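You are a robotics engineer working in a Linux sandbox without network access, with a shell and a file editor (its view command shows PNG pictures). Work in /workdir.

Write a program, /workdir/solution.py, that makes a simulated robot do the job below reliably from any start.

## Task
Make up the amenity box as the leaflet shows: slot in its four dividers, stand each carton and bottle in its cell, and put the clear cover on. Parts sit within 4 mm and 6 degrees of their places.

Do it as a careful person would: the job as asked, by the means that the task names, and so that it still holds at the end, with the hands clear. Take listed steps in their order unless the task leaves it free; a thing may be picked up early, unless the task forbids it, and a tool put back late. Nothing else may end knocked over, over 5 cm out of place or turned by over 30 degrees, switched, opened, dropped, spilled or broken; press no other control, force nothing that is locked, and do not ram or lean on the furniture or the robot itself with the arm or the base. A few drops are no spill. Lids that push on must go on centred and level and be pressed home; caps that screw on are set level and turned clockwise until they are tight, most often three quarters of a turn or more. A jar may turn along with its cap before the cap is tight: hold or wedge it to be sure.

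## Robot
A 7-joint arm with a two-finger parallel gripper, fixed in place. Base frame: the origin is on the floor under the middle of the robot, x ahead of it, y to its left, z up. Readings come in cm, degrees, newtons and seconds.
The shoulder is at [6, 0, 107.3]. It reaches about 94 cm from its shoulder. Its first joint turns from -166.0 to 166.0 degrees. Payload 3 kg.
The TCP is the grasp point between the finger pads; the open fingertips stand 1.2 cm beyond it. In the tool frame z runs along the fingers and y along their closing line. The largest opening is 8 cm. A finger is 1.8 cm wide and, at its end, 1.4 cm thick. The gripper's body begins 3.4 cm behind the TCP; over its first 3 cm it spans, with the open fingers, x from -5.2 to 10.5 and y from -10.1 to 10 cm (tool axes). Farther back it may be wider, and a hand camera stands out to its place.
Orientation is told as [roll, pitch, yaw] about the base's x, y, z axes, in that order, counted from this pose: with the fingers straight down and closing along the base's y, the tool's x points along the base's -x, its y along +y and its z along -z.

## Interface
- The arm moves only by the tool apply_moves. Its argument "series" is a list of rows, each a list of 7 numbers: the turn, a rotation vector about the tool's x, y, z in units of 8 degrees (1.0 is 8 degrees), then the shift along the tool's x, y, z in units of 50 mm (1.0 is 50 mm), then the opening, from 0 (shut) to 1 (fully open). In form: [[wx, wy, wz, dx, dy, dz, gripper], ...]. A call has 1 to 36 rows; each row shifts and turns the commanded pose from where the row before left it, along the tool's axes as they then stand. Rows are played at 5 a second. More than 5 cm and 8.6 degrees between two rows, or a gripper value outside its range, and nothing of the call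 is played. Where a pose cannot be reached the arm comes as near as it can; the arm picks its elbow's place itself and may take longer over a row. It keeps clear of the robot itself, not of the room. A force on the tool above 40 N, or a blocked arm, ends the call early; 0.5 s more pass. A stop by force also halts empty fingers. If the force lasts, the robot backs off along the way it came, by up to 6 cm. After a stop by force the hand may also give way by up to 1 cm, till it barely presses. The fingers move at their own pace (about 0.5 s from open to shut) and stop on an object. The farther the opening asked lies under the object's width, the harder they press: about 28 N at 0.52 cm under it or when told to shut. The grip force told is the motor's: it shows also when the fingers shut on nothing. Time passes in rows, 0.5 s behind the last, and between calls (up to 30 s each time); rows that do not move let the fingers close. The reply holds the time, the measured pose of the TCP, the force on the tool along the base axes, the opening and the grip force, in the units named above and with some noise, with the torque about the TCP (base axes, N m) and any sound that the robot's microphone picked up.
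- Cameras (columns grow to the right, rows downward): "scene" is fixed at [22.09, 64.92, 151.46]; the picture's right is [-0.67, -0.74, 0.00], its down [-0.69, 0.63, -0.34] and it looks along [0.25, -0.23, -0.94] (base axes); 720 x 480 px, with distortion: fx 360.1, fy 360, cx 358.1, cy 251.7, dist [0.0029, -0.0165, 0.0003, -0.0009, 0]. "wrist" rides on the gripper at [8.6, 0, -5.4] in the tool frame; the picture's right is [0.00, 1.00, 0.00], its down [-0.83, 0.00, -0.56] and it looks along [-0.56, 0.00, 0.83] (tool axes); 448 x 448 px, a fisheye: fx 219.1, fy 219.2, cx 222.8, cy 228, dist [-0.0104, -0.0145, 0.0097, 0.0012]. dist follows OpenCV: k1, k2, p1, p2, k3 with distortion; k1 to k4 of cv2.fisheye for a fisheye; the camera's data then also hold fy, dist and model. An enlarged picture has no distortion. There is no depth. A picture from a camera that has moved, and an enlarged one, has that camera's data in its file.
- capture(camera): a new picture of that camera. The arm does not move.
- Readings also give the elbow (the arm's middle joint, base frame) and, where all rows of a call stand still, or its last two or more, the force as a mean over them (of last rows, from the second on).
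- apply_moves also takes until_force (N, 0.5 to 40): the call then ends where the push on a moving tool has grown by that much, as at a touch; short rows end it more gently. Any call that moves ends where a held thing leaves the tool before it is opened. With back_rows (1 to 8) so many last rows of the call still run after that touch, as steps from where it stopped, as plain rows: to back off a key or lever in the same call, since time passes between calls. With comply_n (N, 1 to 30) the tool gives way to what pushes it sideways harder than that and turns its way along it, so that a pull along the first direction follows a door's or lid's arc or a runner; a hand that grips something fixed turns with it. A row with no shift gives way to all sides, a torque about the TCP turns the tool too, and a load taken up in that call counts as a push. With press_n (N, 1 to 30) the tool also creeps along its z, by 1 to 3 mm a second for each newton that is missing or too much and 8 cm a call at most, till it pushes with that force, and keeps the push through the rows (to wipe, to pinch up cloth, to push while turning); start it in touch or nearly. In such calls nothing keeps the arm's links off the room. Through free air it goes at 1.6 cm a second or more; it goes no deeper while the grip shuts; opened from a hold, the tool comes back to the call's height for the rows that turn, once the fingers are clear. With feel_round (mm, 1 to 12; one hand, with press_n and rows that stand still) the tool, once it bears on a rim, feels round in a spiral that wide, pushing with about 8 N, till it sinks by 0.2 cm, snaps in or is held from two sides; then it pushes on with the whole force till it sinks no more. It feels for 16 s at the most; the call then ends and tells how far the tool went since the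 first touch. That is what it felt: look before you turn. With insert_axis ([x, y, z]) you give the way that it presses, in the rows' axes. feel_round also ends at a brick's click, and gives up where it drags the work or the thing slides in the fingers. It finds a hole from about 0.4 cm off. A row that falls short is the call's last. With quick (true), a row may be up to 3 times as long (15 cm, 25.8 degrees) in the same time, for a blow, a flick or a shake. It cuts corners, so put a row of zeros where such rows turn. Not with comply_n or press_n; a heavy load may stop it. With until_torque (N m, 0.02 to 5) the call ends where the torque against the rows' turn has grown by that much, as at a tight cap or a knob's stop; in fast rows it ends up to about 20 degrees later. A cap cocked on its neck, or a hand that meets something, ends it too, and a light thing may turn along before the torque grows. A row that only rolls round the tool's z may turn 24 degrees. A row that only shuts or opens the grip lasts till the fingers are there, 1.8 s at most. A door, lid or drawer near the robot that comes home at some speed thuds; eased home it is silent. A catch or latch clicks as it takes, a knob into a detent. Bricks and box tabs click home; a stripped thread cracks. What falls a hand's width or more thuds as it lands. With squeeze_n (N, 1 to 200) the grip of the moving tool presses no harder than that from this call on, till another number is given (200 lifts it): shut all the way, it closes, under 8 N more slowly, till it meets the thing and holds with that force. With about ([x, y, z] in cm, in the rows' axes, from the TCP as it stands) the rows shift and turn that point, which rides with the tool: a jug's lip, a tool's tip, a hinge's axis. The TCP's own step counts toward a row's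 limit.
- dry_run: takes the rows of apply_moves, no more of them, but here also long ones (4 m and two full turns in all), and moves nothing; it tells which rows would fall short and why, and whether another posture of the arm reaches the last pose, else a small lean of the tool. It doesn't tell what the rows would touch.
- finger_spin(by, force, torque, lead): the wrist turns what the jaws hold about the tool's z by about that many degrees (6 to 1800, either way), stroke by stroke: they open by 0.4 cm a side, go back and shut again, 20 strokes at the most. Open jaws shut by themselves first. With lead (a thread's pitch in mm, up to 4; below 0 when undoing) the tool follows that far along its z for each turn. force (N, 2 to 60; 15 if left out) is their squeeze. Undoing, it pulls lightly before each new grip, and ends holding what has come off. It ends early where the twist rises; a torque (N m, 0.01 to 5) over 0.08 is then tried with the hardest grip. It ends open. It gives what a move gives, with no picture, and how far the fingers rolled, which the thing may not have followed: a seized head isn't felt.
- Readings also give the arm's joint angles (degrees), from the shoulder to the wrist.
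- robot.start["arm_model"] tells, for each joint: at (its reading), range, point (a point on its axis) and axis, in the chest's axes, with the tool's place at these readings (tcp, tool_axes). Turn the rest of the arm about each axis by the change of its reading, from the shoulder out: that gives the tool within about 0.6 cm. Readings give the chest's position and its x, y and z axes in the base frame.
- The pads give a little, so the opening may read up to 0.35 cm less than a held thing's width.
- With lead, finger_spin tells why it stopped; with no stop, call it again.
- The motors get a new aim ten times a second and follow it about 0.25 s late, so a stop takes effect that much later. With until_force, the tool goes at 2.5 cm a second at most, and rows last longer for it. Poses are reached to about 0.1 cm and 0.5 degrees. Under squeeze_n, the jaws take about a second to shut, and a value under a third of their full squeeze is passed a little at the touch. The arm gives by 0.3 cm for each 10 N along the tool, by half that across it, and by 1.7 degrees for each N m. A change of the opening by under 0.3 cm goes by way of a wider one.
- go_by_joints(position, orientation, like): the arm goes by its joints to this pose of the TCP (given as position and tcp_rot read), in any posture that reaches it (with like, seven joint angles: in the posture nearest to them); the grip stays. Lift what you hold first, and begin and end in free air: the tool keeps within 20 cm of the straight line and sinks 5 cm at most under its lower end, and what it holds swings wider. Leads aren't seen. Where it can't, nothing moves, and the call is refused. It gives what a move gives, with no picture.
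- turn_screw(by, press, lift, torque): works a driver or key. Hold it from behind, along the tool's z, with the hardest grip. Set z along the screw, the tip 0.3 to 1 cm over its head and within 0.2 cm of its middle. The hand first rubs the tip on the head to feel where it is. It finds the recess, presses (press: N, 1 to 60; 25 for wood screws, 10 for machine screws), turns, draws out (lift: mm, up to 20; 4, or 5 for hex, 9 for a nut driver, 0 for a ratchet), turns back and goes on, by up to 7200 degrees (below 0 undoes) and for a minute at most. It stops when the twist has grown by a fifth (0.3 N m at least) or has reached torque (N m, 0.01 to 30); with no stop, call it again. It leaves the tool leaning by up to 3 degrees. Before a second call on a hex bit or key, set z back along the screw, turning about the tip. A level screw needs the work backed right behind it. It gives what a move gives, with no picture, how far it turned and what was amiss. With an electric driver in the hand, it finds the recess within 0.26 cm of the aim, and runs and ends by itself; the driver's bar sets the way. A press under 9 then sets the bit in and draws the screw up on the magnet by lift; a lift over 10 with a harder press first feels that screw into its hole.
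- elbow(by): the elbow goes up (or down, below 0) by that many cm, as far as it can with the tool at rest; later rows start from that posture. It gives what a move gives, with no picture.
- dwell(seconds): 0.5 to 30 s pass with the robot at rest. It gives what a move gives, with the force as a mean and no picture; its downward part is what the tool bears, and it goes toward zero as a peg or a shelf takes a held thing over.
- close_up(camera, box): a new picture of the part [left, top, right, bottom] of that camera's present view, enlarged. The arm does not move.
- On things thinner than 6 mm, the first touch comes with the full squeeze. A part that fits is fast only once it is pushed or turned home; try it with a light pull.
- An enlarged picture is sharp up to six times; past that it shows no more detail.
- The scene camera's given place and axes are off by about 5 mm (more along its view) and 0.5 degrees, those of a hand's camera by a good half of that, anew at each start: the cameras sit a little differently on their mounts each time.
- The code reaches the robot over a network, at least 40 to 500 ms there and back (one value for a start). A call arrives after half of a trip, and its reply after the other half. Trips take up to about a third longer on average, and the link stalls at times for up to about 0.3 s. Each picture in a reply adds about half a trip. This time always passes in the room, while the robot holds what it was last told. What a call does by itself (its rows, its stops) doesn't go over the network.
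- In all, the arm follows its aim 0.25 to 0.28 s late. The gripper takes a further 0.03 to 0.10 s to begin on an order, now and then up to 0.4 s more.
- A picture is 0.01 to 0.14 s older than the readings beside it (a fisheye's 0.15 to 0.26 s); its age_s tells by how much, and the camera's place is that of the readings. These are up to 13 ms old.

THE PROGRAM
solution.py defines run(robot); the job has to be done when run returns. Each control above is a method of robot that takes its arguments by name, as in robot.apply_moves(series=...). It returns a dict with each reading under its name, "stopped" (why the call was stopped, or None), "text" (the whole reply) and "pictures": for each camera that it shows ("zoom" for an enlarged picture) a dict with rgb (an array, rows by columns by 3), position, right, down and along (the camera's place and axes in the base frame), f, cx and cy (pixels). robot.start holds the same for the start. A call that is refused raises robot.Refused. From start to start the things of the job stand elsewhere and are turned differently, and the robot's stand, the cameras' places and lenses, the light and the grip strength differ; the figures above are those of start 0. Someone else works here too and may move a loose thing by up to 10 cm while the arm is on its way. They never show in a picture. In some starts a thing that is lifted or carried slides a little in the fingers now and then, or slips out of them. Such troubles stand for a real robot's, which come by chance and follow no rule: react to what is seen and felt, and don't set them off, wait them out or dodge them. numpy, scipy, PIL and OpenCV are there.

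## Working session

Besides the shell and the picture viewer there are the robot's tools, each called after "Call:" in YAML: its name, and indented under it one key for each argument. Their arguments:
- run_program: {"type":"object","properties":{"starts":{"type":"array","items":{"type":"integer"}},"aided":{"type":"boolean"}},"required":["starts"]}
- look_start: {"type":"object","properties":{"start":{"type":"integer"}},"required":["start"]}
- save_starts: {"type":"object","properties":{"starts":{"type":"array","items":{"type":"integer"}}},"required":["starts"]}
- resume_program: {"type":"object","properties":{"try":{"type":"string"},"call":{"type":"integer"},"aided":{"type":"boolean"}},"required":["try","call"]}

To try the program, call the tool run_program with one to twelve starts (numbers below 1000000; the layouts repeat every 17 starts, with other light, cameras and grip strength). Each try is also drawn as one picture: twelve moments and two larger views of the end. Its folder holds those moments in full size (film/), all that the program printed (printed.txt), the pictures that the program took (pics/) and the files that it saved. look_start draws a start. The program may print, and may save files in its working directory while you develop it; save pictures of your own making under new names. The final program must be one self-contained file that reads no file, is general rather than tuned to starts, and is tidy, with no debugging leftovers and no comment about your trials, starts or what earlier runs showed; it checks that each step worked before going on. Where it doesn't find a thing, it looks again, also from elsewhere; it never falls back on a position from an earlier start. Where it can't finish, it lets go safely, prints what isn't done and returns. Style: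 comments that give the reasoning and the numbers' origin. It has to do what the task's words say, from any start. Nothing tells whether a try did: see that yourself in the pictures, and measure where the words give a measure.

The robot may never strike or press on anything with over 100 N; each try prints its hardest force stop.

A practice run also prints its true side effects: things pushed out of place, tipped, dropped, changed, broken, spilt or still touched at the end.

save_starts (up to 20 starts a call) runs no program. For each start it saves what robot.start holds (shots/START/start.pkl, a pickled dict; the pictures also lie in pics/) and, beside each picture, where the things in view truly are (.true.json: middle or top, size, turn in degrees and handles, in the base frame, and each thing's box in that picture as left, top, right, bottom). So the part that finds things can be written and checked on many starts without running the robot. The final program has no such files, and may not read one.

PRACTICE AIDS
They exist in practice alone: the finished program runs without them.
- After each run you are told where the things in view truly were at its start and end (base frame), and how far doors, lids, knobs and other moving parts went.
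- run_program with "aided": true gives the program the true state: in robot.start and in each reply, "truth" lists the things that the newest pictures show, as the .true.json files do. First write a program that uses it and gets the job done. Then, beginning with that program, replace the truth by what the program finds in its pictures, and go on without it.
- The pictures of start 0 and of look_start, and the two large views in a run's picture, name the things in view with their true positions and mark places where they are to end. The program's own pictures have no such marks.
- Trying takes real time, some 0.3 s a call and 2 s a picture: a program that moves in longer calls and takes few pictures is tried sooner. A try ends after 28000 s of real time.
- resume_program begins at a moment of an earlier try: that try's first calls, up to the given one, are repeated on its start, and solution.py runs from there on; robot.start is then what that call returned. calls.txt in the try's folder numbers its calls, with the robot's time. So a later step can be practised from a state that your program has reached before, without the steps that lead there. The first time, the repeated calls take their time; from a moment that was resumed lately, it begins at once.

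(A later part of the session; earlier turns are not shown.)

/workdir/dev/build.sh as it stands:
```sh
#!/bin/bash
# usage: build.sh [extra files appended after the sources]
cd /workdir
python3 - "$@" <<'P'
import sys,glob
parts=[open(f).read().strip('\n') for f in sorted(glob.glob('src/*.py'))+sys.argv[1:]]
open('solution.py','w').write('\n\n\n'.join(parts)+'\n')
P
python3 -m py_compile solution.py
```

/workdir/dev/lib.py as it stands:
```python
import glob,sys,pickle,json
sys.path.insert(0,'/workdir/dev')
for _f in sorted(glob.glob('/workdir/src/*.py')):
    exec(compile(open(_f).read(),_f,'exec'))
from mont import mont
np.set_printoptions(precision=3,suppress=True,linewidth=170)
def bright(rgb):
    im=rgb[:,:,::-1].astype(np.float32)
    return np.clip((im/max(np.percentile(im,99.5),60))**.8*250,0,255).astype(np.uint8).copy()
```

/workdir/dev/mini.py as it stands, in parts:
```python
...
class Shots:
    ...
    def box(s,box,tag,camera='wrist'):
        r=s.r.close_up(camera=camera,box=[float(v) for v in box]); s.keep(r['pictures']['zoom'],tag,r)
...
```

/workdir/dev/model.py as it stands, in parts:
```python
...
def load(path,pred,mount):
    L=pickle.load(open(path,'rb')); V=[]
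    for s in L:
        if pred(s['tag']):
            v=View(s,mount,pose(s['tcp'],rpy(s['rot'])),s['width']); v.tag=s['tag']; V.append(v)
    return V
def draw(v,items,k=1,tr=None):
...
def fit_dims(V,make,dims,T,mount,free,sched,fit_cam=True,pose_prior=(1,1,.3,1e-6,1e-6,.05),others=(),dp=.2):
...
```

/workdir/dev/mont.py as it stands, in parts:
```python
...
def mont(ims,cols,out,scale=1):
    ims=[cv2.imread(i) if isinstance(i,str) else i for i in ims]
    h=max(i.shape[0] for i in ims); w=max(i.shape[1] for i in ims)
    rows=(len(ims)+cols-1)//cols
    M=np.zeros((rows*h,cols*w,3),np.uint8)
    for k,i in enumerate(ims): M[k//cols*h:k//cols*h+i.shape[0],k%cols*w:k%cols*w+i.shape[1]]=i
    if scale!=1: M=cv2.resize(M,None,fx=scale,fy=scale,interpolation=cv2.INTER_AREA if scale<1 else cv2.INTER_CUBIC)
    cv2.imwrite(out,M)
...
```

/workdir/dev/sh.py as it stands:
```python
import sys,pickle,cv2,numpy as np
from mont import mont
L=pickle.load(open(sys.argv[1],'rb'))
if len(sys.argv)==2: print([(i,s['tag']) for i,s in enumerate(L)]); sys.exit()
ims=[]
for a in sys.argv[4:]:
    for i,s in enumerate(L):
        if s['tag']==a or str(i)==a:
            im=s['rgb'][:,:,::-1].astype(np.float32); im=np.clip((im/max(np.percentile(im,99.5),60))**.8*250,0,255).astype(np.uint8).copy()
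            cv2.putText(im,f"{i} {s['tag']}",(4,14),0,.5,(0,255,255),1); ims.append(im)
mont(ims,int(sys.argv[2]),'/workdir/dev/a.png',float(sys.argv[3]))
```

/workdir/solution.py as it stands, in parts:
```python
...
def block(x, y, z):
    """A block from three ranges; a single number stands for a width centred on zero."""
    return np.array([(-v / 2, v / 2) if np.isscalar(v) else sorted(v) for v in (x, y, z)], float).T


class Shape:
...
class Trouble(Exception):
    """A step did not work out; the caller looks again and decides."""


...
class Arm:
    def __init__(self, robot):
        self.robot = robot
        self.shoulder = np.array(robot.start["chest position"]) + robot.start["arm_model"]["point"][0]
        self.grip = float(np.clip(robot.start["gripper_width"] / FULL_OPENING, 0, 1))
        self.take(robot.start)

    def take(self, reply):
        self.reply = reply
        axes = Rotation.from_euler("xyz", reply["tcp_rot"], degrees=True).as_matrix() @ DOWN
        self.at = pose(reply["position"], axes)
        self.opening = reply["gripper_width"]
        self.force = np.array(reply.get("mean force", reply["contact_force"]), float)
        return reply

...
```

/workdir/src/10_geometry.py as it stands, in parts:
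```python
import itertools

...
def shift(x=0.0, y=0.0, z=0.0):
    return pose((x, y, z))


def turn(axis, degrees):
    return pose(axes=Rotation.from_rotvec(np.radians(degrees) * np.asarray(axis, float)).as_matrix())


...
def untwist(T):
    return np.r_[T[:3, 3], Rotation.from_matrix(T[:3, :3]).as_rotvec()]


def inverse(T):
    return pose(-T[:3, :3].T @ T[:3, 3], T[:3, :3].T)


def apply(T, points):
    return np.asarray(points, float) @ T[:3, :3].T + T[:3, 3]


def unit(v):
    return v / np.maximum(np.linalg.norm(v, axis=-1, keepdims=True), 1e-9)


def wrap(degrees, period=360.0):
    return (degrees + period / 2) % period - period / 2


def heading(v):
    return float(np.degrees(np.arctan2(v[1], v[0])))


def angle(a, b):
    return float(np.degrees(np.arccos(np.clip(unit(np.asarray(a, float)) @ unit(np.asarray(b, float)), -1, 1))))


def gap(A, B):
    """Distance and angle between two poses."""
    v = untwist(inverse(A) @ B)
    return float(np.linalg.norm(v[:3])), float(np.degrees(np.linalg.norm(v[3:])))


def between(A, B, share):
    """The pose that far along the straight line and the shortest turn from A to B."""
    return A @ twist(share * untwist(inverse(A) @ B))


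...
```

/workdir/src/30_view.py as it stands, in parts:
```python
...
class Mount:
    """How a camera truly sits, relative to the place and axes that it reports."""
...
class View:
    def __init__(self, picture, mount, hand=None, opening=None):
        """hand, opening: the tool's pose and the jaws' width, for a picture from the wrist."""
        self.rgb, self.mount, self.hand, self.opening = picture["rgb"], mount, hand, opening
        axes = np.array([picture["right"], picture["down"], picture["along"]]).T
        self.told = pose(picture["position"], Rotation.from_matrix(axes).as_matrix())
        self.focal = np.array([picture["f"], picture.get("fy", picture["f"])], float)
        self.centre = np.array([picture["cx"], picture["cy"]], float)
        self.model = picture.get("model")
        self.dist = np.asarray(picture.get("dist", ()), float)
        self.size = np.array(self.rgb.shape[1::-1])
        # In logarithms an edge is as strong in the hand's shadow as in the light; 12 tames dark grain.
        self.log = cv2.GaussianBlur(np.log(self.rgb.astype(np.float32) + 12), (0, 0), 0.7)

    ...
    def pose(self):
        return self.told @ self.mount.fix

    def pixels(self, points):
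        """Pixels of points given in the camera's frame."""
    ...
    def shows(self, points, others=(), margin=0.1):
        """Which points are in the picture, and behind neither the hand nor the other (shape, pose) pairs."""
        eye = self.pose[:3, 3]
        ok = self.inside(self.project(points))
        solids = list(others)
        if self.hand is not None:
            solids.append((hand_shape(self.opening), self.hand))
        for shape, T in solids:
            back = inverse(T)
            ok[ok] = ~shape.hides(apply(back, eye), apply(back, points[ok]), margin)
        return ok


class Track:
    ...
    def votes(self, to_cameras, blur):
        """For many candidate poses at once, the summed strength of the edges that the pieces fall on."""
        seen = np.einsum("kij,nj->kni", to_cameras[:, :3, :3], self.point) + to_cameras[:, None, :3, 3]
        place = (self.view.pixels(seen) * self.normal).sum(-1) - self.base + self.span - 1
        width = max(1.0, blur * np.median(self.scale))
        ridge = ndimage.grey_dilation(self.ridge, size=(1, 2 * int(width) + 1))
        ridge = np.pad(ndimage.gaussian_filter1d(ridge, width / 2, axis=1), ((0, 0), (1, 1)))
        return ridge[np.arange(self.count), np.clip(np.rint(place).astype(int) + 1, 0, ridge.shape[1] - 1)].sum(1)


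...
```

```bash
cd /workdir
cat > src/25_parts.py <<'E'
# ----------------------------------------------------------------------------------------------
# The kit. Sizes were measured by fitting blocks to close-ups from many sides. Each part's frame
# has its origin under its middle, x along its length and z up.
# ----------------------------------------------------------------------------------------------

FLOOR, RIM = 1.0, 3.4  # heights of the box's floor and of its walls
INNER_X, INNER_Y = 9.6, 4.0  # half its inner length and width; the front, with the short cells, is -y
PLAIN_Y, GROOVED_Y = 1.73, -0.72  # slots of the long dividers
SHORT_XS = (-3.65, 3.05)  # slots of the short dividers
PARTITION_X = 6.5  # the low fixed wall between the bottles
SLOT, RIB = 0.47, 0.31  # width of a slot; width and depth of the ribs that form it
SHEET, SHEET_HEIGHT = 0.4, 3.2  # thickness and height of the dividers
RACK_FLOOR = 0.6
TIP = 1.2  # how far the fingertips stand beyond the TCP


def rib_pair(middle):
    return [(middle + s * SLOT / 2, middle + s * (SLOT / 2 + RIB)) for s in (1, -1)]


def box_shape():
    up = (FLOOR, RIM)
    blocks = [block(22.9, 11.25, (0, FLOOR)), block((PARTITION_X - 0.15, PARTITION_X + 0.15), (-INNER_Y, -1.05), (FLOOR, 2.6))]
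    for s in (1, -1):
        blocks.append(block(2 * INNER_X + 1.0, (s * INNER_Y, s * (INNER_Y + 0.5)), up))
        blocks.append(block((s * INNER_X, s * (INNER_X + 0.5)), 2 * INNER_Y, up))
        blocks += [block((s * INNER_X, s * (INNER_X - 0.3)), y, up) for y in rib_pair(PLAIN_Y) + rib_pair(GROOVED_Y)]
    blocks += [block(x, (-INNER_Y, 0.3 - INNER_Y), up) for middle in SHORT_XS for x in rib_pair(middle)]
    return Shape(blocks, floor=0)


def divider_shape(length, grooves=()):
    up = (0, SHEET_HEIGHT)
    ribs = [block(x, (-SHEET / 2 - 0.3, -SHEET / 2), up) for middle in grooves for x in rib_pair(middle)]
    return Shape([block(length, SHEET, up)] + ribs, pitch=0.6)


def carton_shape(length, width, height):
    return Shape([block(length, width, (0, height))], stripes=[block(length, 0.42, (height, height))], pitch=0.7)


BOX = box_shape()
PLAIN, GROOVED, SHORT = divider_shape(19.12), divider_shape(19.12, SHORT_XS), divider_shape(3.0)
DENTAL, SHOWER_CAP, SEWING_KIT = carton_shape(18.3, 1.8, 4.0), carton_shape(5.5, 2.3, 4.6), carton_shape(6.1, 2.3, 4.6)
BOTTLE = Shape(cylinders=[(1.3, 0, 4.4), (0.95, 4.4, 5.9)])
COVER = Shape([block(21.2, 10.0, (0, 6.4))], [(0.6, 6.4, 7.4), (1.1, 7.4, 8.8)], clear=True)
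RACK = Shape([block(20.0, 10.0, (0, RACK_FLOOR))], floor=0)
# An A3 board; its frame has the origin in the middle of its lower edge, z up the face and y into it.
LEAFLET = Shape([block(42.0, (0, 0.3), (0, 29.7))], pitch=3.0)
LEAFLET_LEAN = 15.0


def hand_blocks(opening):
    """The hand in the tool's frame: the sizes given for it, the fingers' taper and the wrist as pictures show them."""
    blocks = [block((-3.2, 3.2), 20.2, (-10.0, -3.4)), block((-5.2, 10.5), 5.0, (-10.0, -3.4)),
              block((6.0, 12.0), 5.0, (-10.0, -4.6)), block(11.0, 11.0, (-30.0, -10.0))]
    for s in (1, -1):
        pad = s * opening / 2
        blocks += [block(1.8, (pad, pad + s * 1.4), (-0.6, TIP)), block(2.1, (pad + s * 0.3, pad + s * 2.6), (-3.4, -0.6))]
    return np.array(blocks)


@functools.lru_cache(maxsize=None)
def hand_shape(opening):
    """What of the hand stands in its own camera's way: all but the camera's arm and the wrist."""
    blocks = hand_blocks(opening)
    return Shape([block((-3.2, 2.4), 20.2, (-10.0, -3.4)), *blocks[4:]], pitch=50)
E
sed -i 's/^import itertools/import functools\nimport itertools/' src/10_geometry.py
sed -i 's/hand_shape(self.opening)/hand_shape(round(self.opening, 1))/' src/30_view.py
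cat > src/40_arm.py <<'E'
# ----------------------------------------------------------------------------------------------
# The arm: reach, clearance and moves.
# ----------------------------------------------------------------------------------------------

DOWN = np.diag([-1.0, 1.0, -1.0])  # the tool's axes at orientation [0, 0, 0]
FULL_OPENING = 8.0
# From the arm model: the wrist lies 20.7 behind the TCP and 8.8 off the tool's axis, and gets
# 71.9 from the shoulder; 0.9 of that is kept back, since a straight elbow steers badly.
WRIST_BACK, WRIST_ASIDE, MAX_STRETCH = 20.7, 8.8, 71.0
SPIN_RANGE = (-112.0, 202.0)  # the last joint's range less 7 degrees, as the hand's yaw against the arm's heading


class Trouble(Exception):
    """A step did not work out; the caller looks again and decides."""


def tool_pose(position, yaw, lean=(0, 0, 0)):
    """Fingers down with the camera looking toward the heading yaw, then leaned by a rotation vector (degrees)."""
    return pose(position, Rotation.from_rotvec(lean, degrees=True).as_matrix() @ turn(Z, yaw)[:3, :3] @ DOWN)


def yaw_and_lean(T):
    """The inverse of tool_pose."""
    lean = unit(np.cross(-Z, T[:3, 2])) * angle(-Z, T[:3, 2])
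    return heading(Rotation.from_rotvec(-lean, degrees=True).apply(-T[:3, 0])), lean


def solid_blocks(blocks, poses):
    """Middles, axes and half sizes of the blocks at each of the poses."""
    poses = np.reshape(poses, (-1, 4, 4))
    middles = np.einsum("kij,nj->kni", poses[:, :3, :3], blocks.mean(1)) + poses[:, None, :3, 3]
    halves = (blocks[:, 1] - blocks[:, 0]) / 2
    return middles.reshape(-1, 3), np.repeat(poses[:, :3, :3], len(blocks), 0), np.tile(halves, (len(poses), 1))


def clearance(blocks, poses, obstacles):
    """The least gap (at most 5 cm) between the blocks, at any of the poses, and the (blocks, pose) obstacles.
    It is the widest separation along the 15 axes that can part two blocks, so it never overstates."""
    if not obstacles:
        return 5.0
    ma, ra, ha = solid_blocks(blocks, poses)
    mb, rb, hb = map(np.concatenate, zip(*[solid_blocks(*o) for o in obstacles]))
    extent_a, extent_b = np.einsum("nij,nj->ni", np.abs(ra), ha), np.einsum("nij,nj->ni", np.abs(rb), hb)
    i, j = np.nonzero((np.abs(ma[:, None] - mb) - extent_a[:, None] - extent_b).max(2) < 5)
    if not len(i):
        return 5.0
    a, b = ra[i].transpose(0, 2, 1), rb[j].transpose(0, 2, 1)
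    axes = np.concatenate([a, b, unit(np.cross(a[:, :, None], b[:, None]).reshape(-1, 9, 3) + 1e-7)], 1)
    apart = (np.abs(axes @ (ma[i] - mb[j])[..., None]) - np.abs(axes @ ra[i]) @ ha[i][..., None]
             - np.abs(axes @ rb[j]) @ hb[j][..., None])
    return float(min(5.0, apart.max(1).min()))


class Arm:
    def __init__(self, robot):
        self.robot = robot
        self.shoulder = np.array(robot.start["chest position"]) + robot.start["arm_model"]["point"][0]
        self.grip = float(np.clip(robot.start["gripper_width"] / FULL_OPENING, 0, 1))
        self.take(robot.start)

    def take(self, reply):
        self.reply = reply
        self.at = pose(reply["position"], Rotation.from_euler("xyz", reply["tcp_rot"], degrees=True).as_matrix() @ DOWN)
        self.opening = reply["gripper_width"]
        self.force = np.array(reply.get("mean force", reply["contact_force"]), float)
        return reply

    # Where the hand can be.

    def polar(self, point):
        """Distance and heading from the shoulder's axis."""
        v = np.asarray(point)[:2] - self.shoulder[:2]
        return float(np.linalg.norm(v)), heading(v)

    def around(self, radius, bearing, z):
        return np.r_[self.shoulder[:2] + radius * turn(Z, bearing)[:2, 0], z]

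    def stretch(self, T):
        """How far the wrist has to be from the shoulder, at the least."""
        x, y, z = apply(inverse(T), self.shoulder)
        return float(np.hypot(np.hypot(x, y) - WRIST_ASIDE, z + WRIST_BACK))

    def spin(self, T):
        middle = np.mean(SPIN_RANGE)
        return middle + wrap(yaw_and_lean(T)[0] - self.polar(T[:3, 3])[1] - middle)

    def reaches(self, T):
        return 25.0 < self.stretch(T) < MAX_STRETCH and SPIN_RANGE[0] < self.spin(T) < SPIN_RANGE[1]

    def swing(self, A, B):
        """Poses from A to B round the shoulder, with the hand spinning the way that its last joint allows."""
        ends = np.array([[*self.polar(T[:3, 3]), T[2, 3], self.spin(T), *yaw_and_lean(T)[1]] for T in (A, B)])
        change = ends[1] - ends[0]
        n = int(max(gap(A, B)[0] / 3.5, abs(change[3] + change[1]) / 7.5, np.linalg.norm(change[4:]) / 5)) + 1
        return [tool_pose(self.around(r, bearing, z), bearing + spin, lean)
                for r, bearing, z, spin, *lean in ends[0] + np.linspace(0, 1, n + 1)[1:, None] * change]

    # Moves.

    def rows(self, path, step, sweep=8.0):
        """Rows from the measured pose through the poses of path, by at most step cm and sweep degrees,
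        each with the pose that it leads to."""
        rows, last = [], self.at
        for goal in path:
            distance, degrees = gap(last, goal)
            n = max(1, int(np.ceil(max(distance / step, degrees / sweep))))
            stops = [between(last, goal, i / n) for i in range(n + 1)]
            for A, B in zip(stops, stops[1:]):
                v = untwist(inverse(A) @ B)
                rows.append(([*(np.degrees(v[3:]) / 8).tolist(), *(v[:3] / 5).tolist(), self.grip], B))
            last = goal
        return rows

    def still(self, n):
        return [[0.0] * 6 + [self.grip]] * n

    def play(self, rows, **options):
        return self.take(self.robot.apply_moves(series=rows, **options))

    def follow(self, path, step=4.0, rest=0, **options):
        """Moves through the poses and rests for that many rows. False if a stop ended it; a row that
        merely falls short is no stop, so the arrival is checked too."""
        while len(path):
            rows = self.rows(path, step)
            now, later = rows[:32], rows[32:]
            if self.play([row for row, _ in now] + self.still(0 if later else rest), **options)["stopped"]:
                return False
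            distance, degrees = gap(self.at, now[-1][1])
            if distance > 0.8 or degrees > 3:
                raise Trouble(f"the arm ended {distance:.1f} cm and {degrees:.0f} degrees from its aim")
            path = [T for _, T in later]
        return True

    def set_opening(self, width, **options):
        self.grip = float(np.clip(width / FULL_OPENING, 0, 1))
        self.play(self.still(1), **options)
E
cat > dev/m2.py <<'E'
import pickle
def run(robot):
    np.set_printoptions(precision=2,suppress=True,linewidth=170)
    a=Arm(robot); log=[]; truth={}
    def note(r):
        n={}
        for t in r.get('truth',[]):
            for k,o in truth.items():
                if o['name']==t['name'] and np.linalg.norm(np.array(o['centre'])-t['centre'])<1: break
            else: truth[len(truth)]=t
    note(robot.start)
    w0=View(robot.start['pictures']['wrist'],Mount()); mount=inverse(a.at)@w0.told
    def keep(p,tag,r):
        note(r); log.append(dict(p,tag=tag,tcp=a.reply['position'],rot=a.reply['tcp_rot'],width=a.opening,truth=r.get('truth')))
    def full(tag):
        r=robot.capture(camera='wrist'); keep(r['pictures']['wrist'],tag,r)
    def crop(box,tag):
        r=robot.close_up(camera='wrist',box=[float(v) for v in box]); keep(r['pictures']['zoom'],tag,r)
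    def zoom(P,tag):
        uv=np.clip(w0.pixels(apply(inverse(a.at@mount),P)),30,418); crop([*uv.min(0)-6,*uv.max(0)+6],tag)
    def go(G,z=None):
        A=a.at; z=max(A[2,3],G[2,3],z or 0)
        path=[shift(z=z-A[2,3])@A]+a.swing(shift(z=z-A[2,3])@A,shift(z=z-G[2,3])@G)+[G]
        a.follow(path,rest=2)
    fr=lambda t:shift(*t['centre'][:2],80)@turn(Z,t['yaw'])
    by=lambda n:[t for t in truth.values() if t['name']==n]
    B=fr(by('amenity box')[0]); b0=a.polar(B[:3,3])[1]
    keep(robot.start['pictures']['scene'],'scene',robot.start)
    for k,d in enumerate((-35,-7,21)):
        go(tool_pose(a.around(52,b0+d,110),b0+d)); full(f'survey{k}'); crop([104,74,344,300],f'surveyzoom{k}')
    for k,(sp,h) in enumerate(((0,16),(85,16),(-85,16))):
        p=a.around(a.polar(B[:3,3])[0]-3,b0,80+h); go(tool_pose(p,b0+sp)); zoom(apply(B,BOX.corners),f'box{k}')
    crop([140,250,310,400],'fingers8')
    a.set_opening(2); crop([180,270,266,356],'fingers2'); a.set_opening(8)
    S={'divider rack':RACK,'clear cover':COVER,'dental kit carton':DENTAL,'shower cap carton':SHOWER_CAP,'sewing kit carton':SEWING_KIT,'lotion bottle':BOTTLE}
    for n,sh in S.items():
        for j,t in enumerate(by(n)):
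            T=fr(t)@(turn(Z,90) if n=='divider rack' else np.eye(4)); r,b=a.polar(T[:3,3])
            for k,sp in enumerate((0,-70 if n in('divider rack','clear cover') else 70)):
                if k and n not in('divider rack','clear cover') and (j or 'sew' in n): continue
                h=sh.high[2]+(11 if sh.size[0]>10 else 7)+(3 if n=='divider rack' else 0)
                go(tool_pose(a.around(min(r-(4 if k else 1),76 if k==0 else 72),b,80+h),b+sp),96)
                zoom(apply(T,sh.corners),f'{n}{j}_{k}')
                if k==0: full(f'full {n}{j}')
    pickle.dump(log,open('shots.pkl','wb')); pickle.dump(list(truth.values()),open('truth.pkl','wb'))
E
dev/build.sh dev/m2.py
```

```text
(no output)
```

Call:
run_program:
  starts: [17,18,20,21,23,26]
  aided: true

```text
start 17: the program ran to its end; ended at 79 s after 53 calls; force stops 0; side effects: none; picture: runs/009_start17/film.png
truly, at the start (base frame, cm): amenity box middle [53.2, 53.0, 81.7], turned -43.0 degrees; plain long divider middle [34.6, 66.4, 82.2], turned 46.0 degrees; grooved long divider middle [37.2, 63.9, 82.2], turned 46.0 degrees; short divider middle [36.2, 58.0, 82.2], turned 46.0 degrees; short divider middle [43.1, 65.1, 82.2], turned 46.0 degrees; dental kit carton middle [60.5, 35.9, 82.0], turned -144.0 degrees; dental kit carton middle [44.1, 46.0, 82.0], turned -36.0 degrees; shower cap carton middle [62.6, 24.4, 82.3], turned -132.0 degrees; sewing kit carton middle [76.3, 22.6, 82.3], turned -163.0 degrees; lotion bottle middle [79.7, 14.8, 82.9], turned -46.0 degrees; lotion bottle middle [70.8, 14.5, 82.9], turned -97.0 degrees; clear cover middle [29.8, 73.7, 84.4], turned 46.0 degrees
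truly, at the end (base frame, cm): amenity box middle [53.2, 53.0, 81.7], turned -43.0 degrees; plain long divider middle [34.6, 66.4, 82.2], turned 46.0 degrees; grooved long divider middle [37.2, 63.9, 82.2], turned 46.0 degrees; short divider middle [36.2, 58.0, 82.2], turned 46.0 degrees; short divider middle [43.1, 65.1, 82.2], turned 46.0 degrees; dental kit carton middle [60.5, 35.9, 82.0], turned -144.0 degrees; dental kit carton middle [44.1, 46.0, 82.0], turned -36.0 degrees; shower cap carton middle [62.6, 24.4, 82.3], turned -132.0 degrees; sewing kit carton middle [76.3, 22.6, 82.3], turned -163.0 degrees; lotion bottle middle [79.7, 14.8, 82.9], turned -46.0 degrees; lotion bottle middle [70.8, 14.5, 82.9], turned -97.0 degrees; clear cover middle [29.8, 73.7, 84.4], turned 46.0 degrees; top amenity cupboard drawer middle [71.0, 28.6, 63.0], slid to 0.0 (shut 0.0, open 30.8)
truly, parts that move: top amenity cupboard drawer slides from 0 (shut) to 308 (open) mm: 0 at the start, 0 to 0 on the way, 0 at the end

start 18: the program ran to its end; ended at 73 s after 53 calls; force stops 0; side effects: none; picture: runs/009_start18/film.png
truly, at the start (base frame, cm): amenity box middle [50.1, 48.4, 81.7], turned -32.0 degrees; plain long divider middle [34.3, 65.2, 82.2], turned 47.0 degrees; grooved long divider middle [37.0, 62.8, 82.2], turned 47.0 degrees; short divider middle [36.1, 56.8, 82.2], turned 47.0 degrees; short divider middle [42.8, 64.2, 82.2], turned 47.0 degrees; dental kit carton middle [89.4, 36.5, 82.0], turned -43.0 degrees; dental kit carton middle [66.2, 32.5, 82.0], turned 50.0 degrees; shower cap carton middle [87.9, 28.5, 82.3], turned -171.0 degrees; sewing kit carton middle [73.9, 30.9, 82.3], turned 27.0 degrees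; lotion bottle middle [76.2, 21.8, 82.9], turned -40.0 degrees; lotion bottle middle [74.8, 13.7, 82.9], turned -19.0 degrees; clear cover middle [25.8, 70.9, 84.4], turned 42.0 degrees
truly, at the end (base frame, cm): amenity box middle [50.1, 48.4, 81.7], turned -32.0 degrees; plain long divider middle [34.3, 65.2, 82.2], turned 47.0 degrees; grooved long divider middle [37.0, 62.8, 82.2], turned 47.0 degrees; short divider middle [36.1, 56.8, 82.2], turned 47.0 degrees; short divider middle [42.8, 64.2, 82.2], turned 47.0 degrees; dental kit carton middle [89.4, 36.5, 82.0], turned -43.0 degrees; dental kit carton middle [66.2, 32.5, 82.0], turned 50.0 degrees; shower cap carton middle [87.9, 28.5, 82.3], turned -171.0 degrees; sewing kit carton middle [73.9, 30.9, 82.3], turned 27.0 degrees; lotion bottle middle [76.2, 21.8, 82.9], turned -40.0 degrees; lotion bottle middle [74.8, 13.7, 82.9], turned -19.0 degrees; clear cover middle [25.8, 70.9, 84.4], turned 42.0 degrees; top amenity cupboard drawer middle [71.0, 28.5, 63.0], slid to 0.0 (shut 0.0, open 30.8)
truly, parts that move: top amenity cupboard drawer slides from 0 (shut) to 308 (open) mm: 0 at the start, 0 to 0 on the way, 0 at the end

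start 20: the program ran to its end; ended at 80 s after 53 calls; force stops 0; side effects: none; picture: runs/009_start20/film.png
truly, at the start (base frame, cm): amenity box middle [43.4, 56.6, 81.7], turned 166.0 degrees; plain long divider middle [28.3, 73.5, 82.2], turned 45.0 degrees; grooved long divider middle [30.9, 71.0, 82.2], turned 45.0 degrees; short divider middle [29.7, 65.1, 82.2], turned 45.0 degrees; short divider middle [36.8, 72.1, 82.2], turned 45.0 degrees; dental kit carton middle [56.8, 43.1, 82.0], turned 36.0 degrees; dental kit carton middle [59.5, 26.3, 82.0], turned 137.0 degrees; shower cap carton middle [73.5, 22.5, 82.3], turned 66.0 degrees; sewing kit carton middle [74.6, 46.1, 82.3], turned -59.0 degrees; lotion bottle middle [80.4, 27.8, 82.9], turned -36.0 degrees; lotion bottle middle [61.8, 31.0, 82.9], turned -106.0 degrees; clear cover middle [21.5, 79.4, 84.4], turned 43.0 degrees
truly, at the end (base frame, cm): amenity box middle [43.4, 56.6, 81.7], turned 166.0 degrees; plain long divider middle [28.3, 73.5, 82.2], turned 45.0 degrees; grooved long divider middle [30.9, 71.0, 82.2], turned 45.0 degrees; short divider middle [29.7, 65.1, 82.2], turned 45.0 degrees; short divider middle [36.8, 72.1, 82.2], turned 45.0 degrees; dental kit carton middle [56.8, 43.1, 82.0], turned 36.0 degrees; dental kit carton middle [59.5, 26.3, 82.0], turned 137.0 degrees; shower cap carton middle [73.5, 22.5, 82.3], turned 66.0 degrees; sewing kit carton middle [74.6, 46.1, 82.3], turned -59.0 degrees; lotion bottle middle [80.4, 27.8, 82.9], turned -36.0 degrees; lotion bottle middle [61.8, 31.0, 82.9], turned -106.0 degrees; clear cover middle [21.5, 79.4, 84.4], turned 43.0 degrees; top amenity cupboard drawer middle [63.9,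 35.6, 63.0], slid to 0.0 (shut 0.0, open 30.8); leaflet middle [57.0, 73.6, 94.3], turned -44.0 degrees
truly, parts that move: top amenity cupboard drawer slides from 0 (shut) to 308 (open) mm: 0 at the start, 0 to 0 on the way, 0 at the end

start 21: the program ran to its end; ended at 87 s after 53 calls; force stops 0; side effects: none; picture: runs/009_start21/film.png
truly, at the start (base frame, cm): amenity box middle [53.2, 56.6, 81.7], turned -44.0 degrees; plain long divider middle [34.8, 71.8, 82.2], turned 41.0 degrees; grooved long divider middle [37.2, 69.0, 82.2], turned 41.0 degrees; short divider middle [35.7, 63.2, 82.2], turned 41.0 degrees; short divider middle [43.2, 69.8, 82.2], turned 41.0 degrees; dental kit carton middle [63.3, 45.6, 82.0], turned 45.0 degrees; dental kit carton middle [63.9, 37.4, 82.0], turned 34.0 degrees; shower cap carton middle [74.1, 31.1, 82.3], turned -7.0 degrees; sewing kit carton middle [79.9, 41.2, 82.3], turned -133.0 degrees; lotion bottle middle [63.8, 26.1, 82.9], turned 97.0 degrees; lotion bottle middle [84.9, 38.9, 82.9], turned 157.0 degrees; clear cover middle [35.3, 85.7, 84.4], turned 42.0 degrees
truly, at the end (base frame, cm): amenity box middle [53.2, 56.6, 81.7], turned -44.0 degrees; plain long divider middle [34.8, 71.8, 82.2], turned 41.0 degrees; grooved long divider middle [37.2, 69.0, 82.2], turned 41.0 degrees; short divider middle [35.7, 63.2, 82.2], turned 41.0 degrees; short divider middle [43.2, 69.8, 82.2], turned 41.0 degrees; dental kit carton middle [63.3, 45.6, 82.0], turned 45.0 degrees; dental kit carton middle [63.9, 37.4, 82.0], turned 34.0 degrees; shower cap carton middle [74.1, 31.1, 82.3], turned -7.0 degrees; sewing kit carton middle [79.9, 41.2, 82.3], turned -133.0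 degrees; lotion bottle middle [63.8, 26.1, 82.9], turned 97.0 degrees; lotion bottle middle [84.9, 38.9, 82.9], turned 157.0 degrees; clear cover middle [35.3, 85.7, 84.4], turned 42.0 degrees; top amenity cupboard drawer middle [71.0, 35.6, 63.0], slid to 0.0 (shut 0.0, open 30.8); leaflet middle [64.8, 72.3, 94.3], turned -45.0 degrees
truly, parts that move: top amenity cupboard drawer slides from 0 (shut) to 308 (open) mm: 0 at the start, 0 to 0 on the way, 0 at the end

start 23: the program ran to its end; ended at 75 s after 53 calls; force stops 0; side effects: none; picture: runs/009_start23/film.png
truly, at the start (base frame, cm): amenity box middle [51.9, 54.9, 81.7], turned -124.0 degrees; plain long divider middle [37.9, 69.9, 82.2], turned 43.0 degrees; grooved long divider middle [40.4, 67.2, 82.2], turned 43.0 degrees; short divider middle [39.0, 61.3, 82.2], turned 43.0 degrees; short divider middle [46.3, 68.2, 82.2], turned 43.0 degrees; dental kit carton middle [60.4, 40.7, 82.0], turned -99.0 degrees; dental kit carton middle [78.4, 44.5, 82.0], turned -45.0 degrees; shower cap carton middle [75.4, 33.5, 82.3], turned -167.0 degrees; sewing kit carton middle [78.4, 26.5, 82.3], turned -115.0 degrees; lotion bottle middle [65.6, 27.3, 82.9], turned -157.0 degrees; lotion bottle middle [68.6, 35.9, 82.9], turned -32.0 degrees; clear cover middle [25.8, 78.7, 84.4], turned 39.0 degrees; divider rack middle [40.3, 67.3, 80.8], turned -47.0 degrees
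truly, at the end (base frame, cm): amenity box middle [51.9, 54.9, 81.7], turned -124.0 degrees; plain long divider middle [37.9, 69.9, 82.2], turned 43.0 degrees; grooved long divider middle [40.4, 67.2, 82.2], turned 43.0 degrees; short divider middle [39.0, 61.3, 82.2], turned 43.0 degrees; short divider middle [46.3, 68.2, 82.2], turned 43.0 degrees; dental kit carton middle [60.4, 40.7, 82.0], turned -99.0 degrees; dental kit carton middle [78.4, 44.5, 82.0], turned -45.0 degrees; shower cap carton middle [75.4, 33.5, 82.3], turned -167.0 degrees; sewing kit carton middle [78.4, 26.5, 82.3], turned -115.0 degrees; lotion bottle middle [65.6, 27.3, 82.9], turned -157.0 degrees; lotion bottle middle [68.6, 35.9, 82.9], turned -32.0 degrees; clear cover middle [25.8, 78.7, 84.4], turned 39.0 degrees; top amenity cupboard drawer middle [71.0, 35.6, 63.0], slid to 0.0 (shut 0.0, open 30.8); leaflet middle [65.6, 72.2, 94.3], turned -44.0 degrees; divider rack middle [40.3, 67.3, 80.8], turned -47.0 degrees
truly, parts that move: top amenity cupboard drawer slides from 0 (shut) to 308 (open) mm: 0 at the start, 0 to 0 on the way, 0 at the end

start 26: the program ran to its end; ended at 85 s after 53 calls; force stops 0; side effects: none; picture: runs/009_start26/film.png
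truly, at the start (base frame, cm): amenity box middle [39.4, 67.0, 81.7], turned -49.0 degrees; plain long divider middle [21.2, 80.6, 82.2], turned 45.0 degrees; grooved long divider middle [23.8, 78.0, 82.2], turned 45.0 degrees; short divider middle [22.6, 72.1, 82.2], turned 45.0 degrees; short divider middle [29.7, 79.2, 82.2], turned 45.0 degrees; dental kit carton middle [48.1, 52.4, 82.0], turned 45.0 degrees; dental kit carton middle [61.3, 30.9, 82.0], turned -34.0 degrees; shower cap carton middle [59.2, 53.3, 82.3], turned -159.0 degrees; sewing kit carton middle [37.6, 50.1, 82.3], turned -140.0 degrees; lotion bottle middle [65.0, 48.1, 82.9], turned 70.0 degrees; lotion bottle middle [48.4, 44.2, 82.9], turned -83.0 degrees; clear cover middle [12.9, 85.5, 84.4], turned 53.0 degrees
truly, at the end (base frame, cm): amenity box middle [39.4, 67.0, 81.7], turned -49.0 degrees; plain long divider middle [21.2, 80.6, 82.2], turned 45.0 degrees; grooved long divider middle [23.8, 78.0, 82.2], turned 45.0 degrees; short divider middle [22.6, 72.1, 82.2], turned 45.0 degrees; short divider middle [29.7, 79.2, 82.2], turned 45.0 degrees; dental kit carton middle [48.1, 52.4, 82.0], turned 45.0 degrees; dental kit carton middle [61.3, 30.9, 82.0], turned -34.0 degrees; shower cap carton middle [59.2, 53.3, 82.3], turned -159.0 degrees; sewing kit carton middle [37.6, 50.1, 82.3], turned -140.0 degrees; lotion bottle middle [65.0, 48.1, 82.9], turned 70.0 degrees; lotion bottle middle [48.4, 44.2, 82.9], turned -83.0 degrees; clear cover middle [12.9, 85.5, 84.4], turned 53.0 degrees; top amenity cupboard drawer middle [56.8, 42.7, 63.0], slid to 0.0 (shut 0.0, open 30.8); leaflet middle [50.5, 80.2, 94.3], turned -44.0 degrees; divider rack middle [23.7, 78.1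, 80.8], turned -45.0 degrees
truly, parts that move: top amenity cupboard drawer slides from 0 (shut) to 308 (open) mm: 0 at the start, 0 to 0 on the way, 0 at the end
```

```bash
cd /workdir/dev; cat > t5.py <<'E'
from model import *
ims=[]
for s in (18,21,26):
    L=pickle.load(open(f'/workdir/runs/009_start{s}/shots.pkl','rb'))
    ims+=[x['rgb'][:,:,::-1] for x in L if x['tag'] in('survey1','surveyzoom0','surveyzoom1','surveyzoom2')]
mont(ims,4,'a.png',.9)
E
python3 t5.py
```

```text
(no output)
```

View /workdir/dev/a.png

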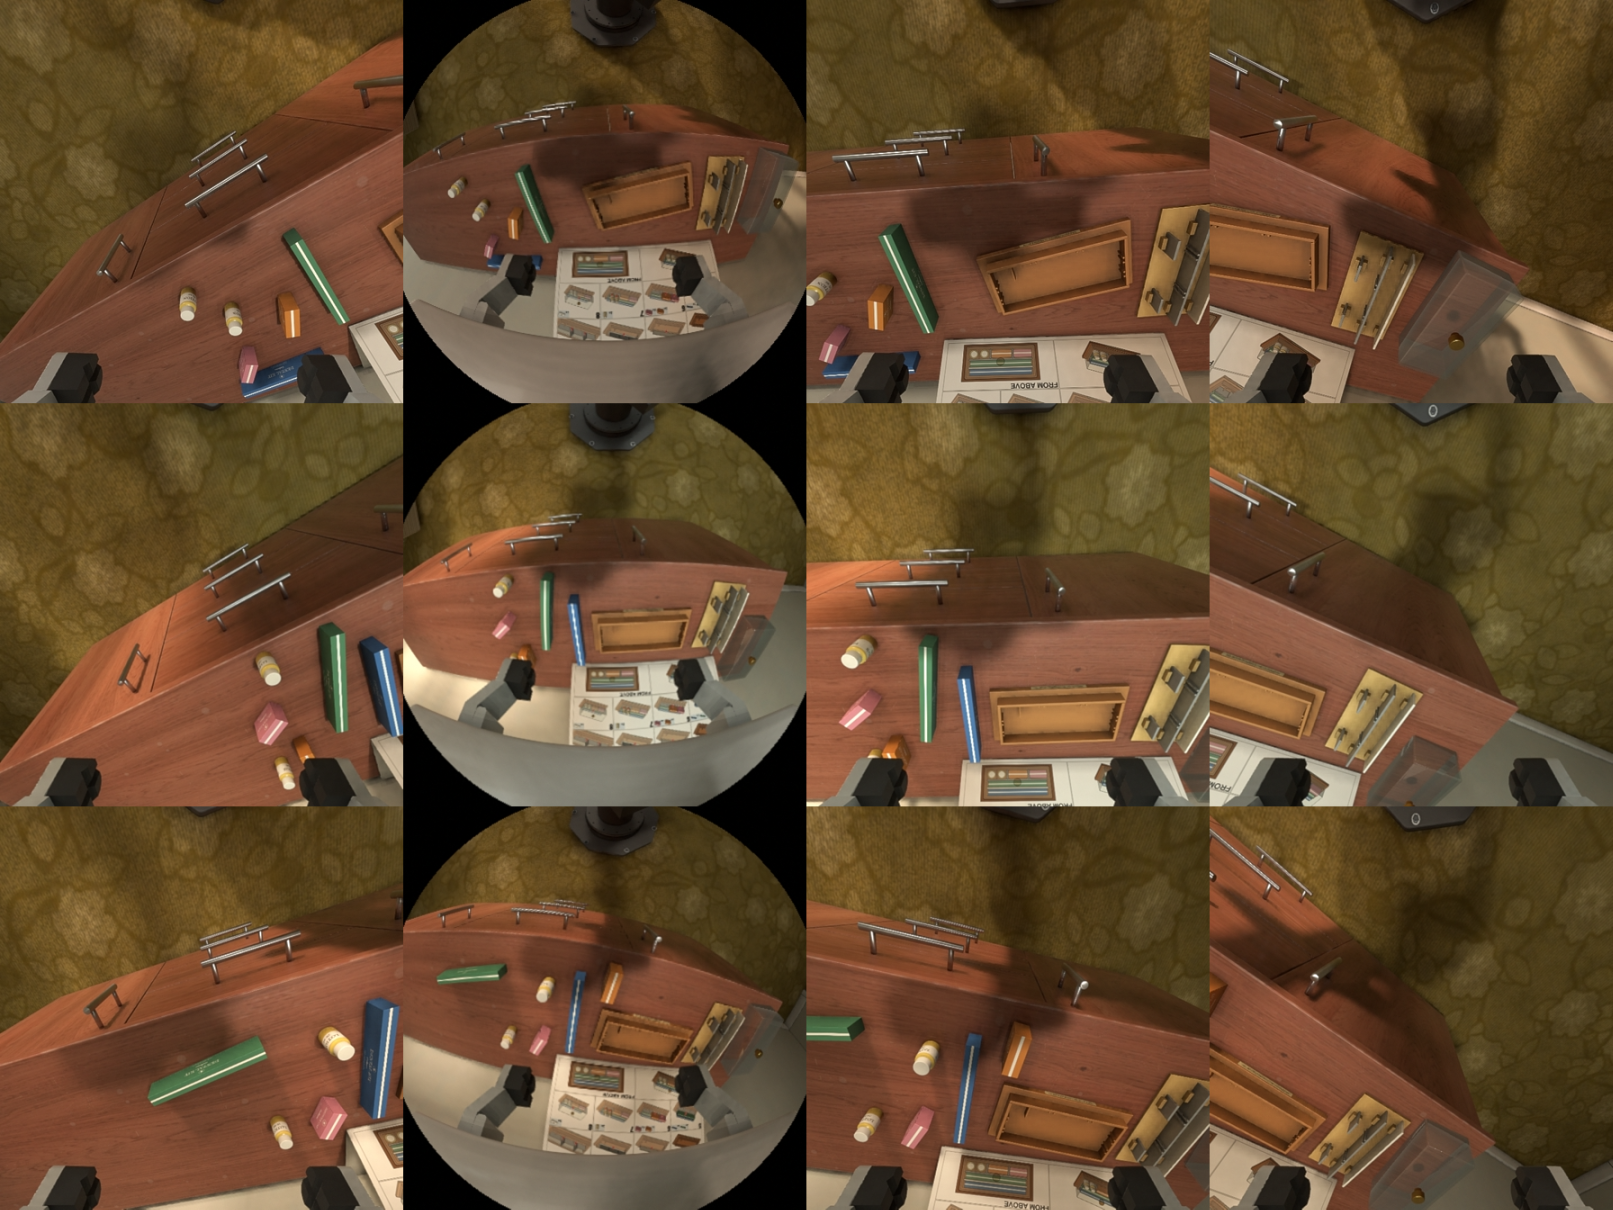

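```bash
cd /workdir/dev; cat >> model.py <<'E'
fr=lambda t:shift(*t['centre'][:2],80)@turn(Z,t['yaw'])
def data(s,run='009'):
    d=glob.glob(f'/workdir/runs/{run}_start{s}')[0]; m=Mount()
    V=load(d+'/shots.pkl',lambda t:t!='scene',m); tr=pickle.load(open(d+'/truth.pkl','rb'))
    return m,{v.tag:v for v in V},lambda n:[t for t in tr if t['name']==n]
def calib(m,V,by,quiet=True):
    import io,contextlib
    with contextlib.redirect_stdout(io.StringIO() if quiet else sys.stdout):
        return fit_dims([V[f'box{k}'] for k in range(3)],lambda d:BOX,{},fr(by('amenity box')[0]),m,[],[(1.0,[.5,.3]),(.8,[.3,.2]),(.5,[.2,.1]),(.3,[.1,.05]),(.2,[.03,.02])],pose_prior=(.1,.1,1e-3,1e-6,1e-6,.02))[1]
E
cat > t6.py <<'E'
from model import *
ims=[]
for s in (17,18,20,21,23,26):
    m,V,by=data(s); B=calib(m,V,by); u=untwist(m.fix)
    print(s,B[:3,3],round(heading(B[:3,0]),2),by('amenity box')[0]['centre'],by('amenity box')[0]['yaw'],u[:3],np.degrees(u[3:]),untwist(inverse(V['box0'].hand)@V['box0'].pose)[:3])
    if s in(17,23):
        for k in range(2): ims.append(draw(V[f'clear cover0_{k}'],[(COVER,fr(by('clear cover')[0]))]))
        ims.append(draw(V['lotion bottle0_0'],[(BOTTLE,fr(by('lotion bottle')[0]))]))
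        if s==17: ims.append(draw(V['shower cap carton0_1'],[(SHOWER_CAP,fr(by('shower cap carton')[0]))]))
        else:
            t=by('leaflet')[0]; ims.append(draw(V['survey1'],[(LEAFLET,fr(t)@shift(y=-7.25)@turn(X,-15))]))
mont(ims,4,'a.png',.9)
E
python3 t6.py
```

```text
17 [53.172 53.045 80.   ] -42.88 [53.2, 53.0, 81.7] -43.0 [ 0.161 -0.042  0.393] [ 0.167  0.304 -0.088] [ 8.376  0.15  -5.027]
18 [50.071 48.429 80.   ] -32.4 [50.1, 48.4, 81.7] -32.0 [-0.062  0.128 -0.126] [-0.105  0.081 -0.29 ] [ 8.585 -0.044 -5.556]
20 [43.432 56.564 80.   ] 165.16 [43.4, 56.6, 81.7] 166.0 [0.237 0.479 0.682] [ 0.254 -0.305  0.518] [ 7.839  0.282 -5.064]
21 [53.248 56.504 80.   ] -43.7 [53.2, 56.6, 81.7] -44.0 [-0.054  0.232  0.045] [ 0.225  0.06  -0.141] [ 8.432 -0.1   -5.463]
23 [51.922 54.807 80.   ] -124.46 [51.9, 54.9, 81.7] -124.0 [ 0.128  0.192 -0.214] [-0.154 -0.153  0.258] [ 8.635  0.162 -5.685]
26 [39.415 66.957 80.   ] -48.79 [39.4, 67.0, 81.7] -49.0 [-0.128 -0.     0.17 ] [ 0.032  0.25  -0.323] [ 8.5   -0.183 -5.245]
```

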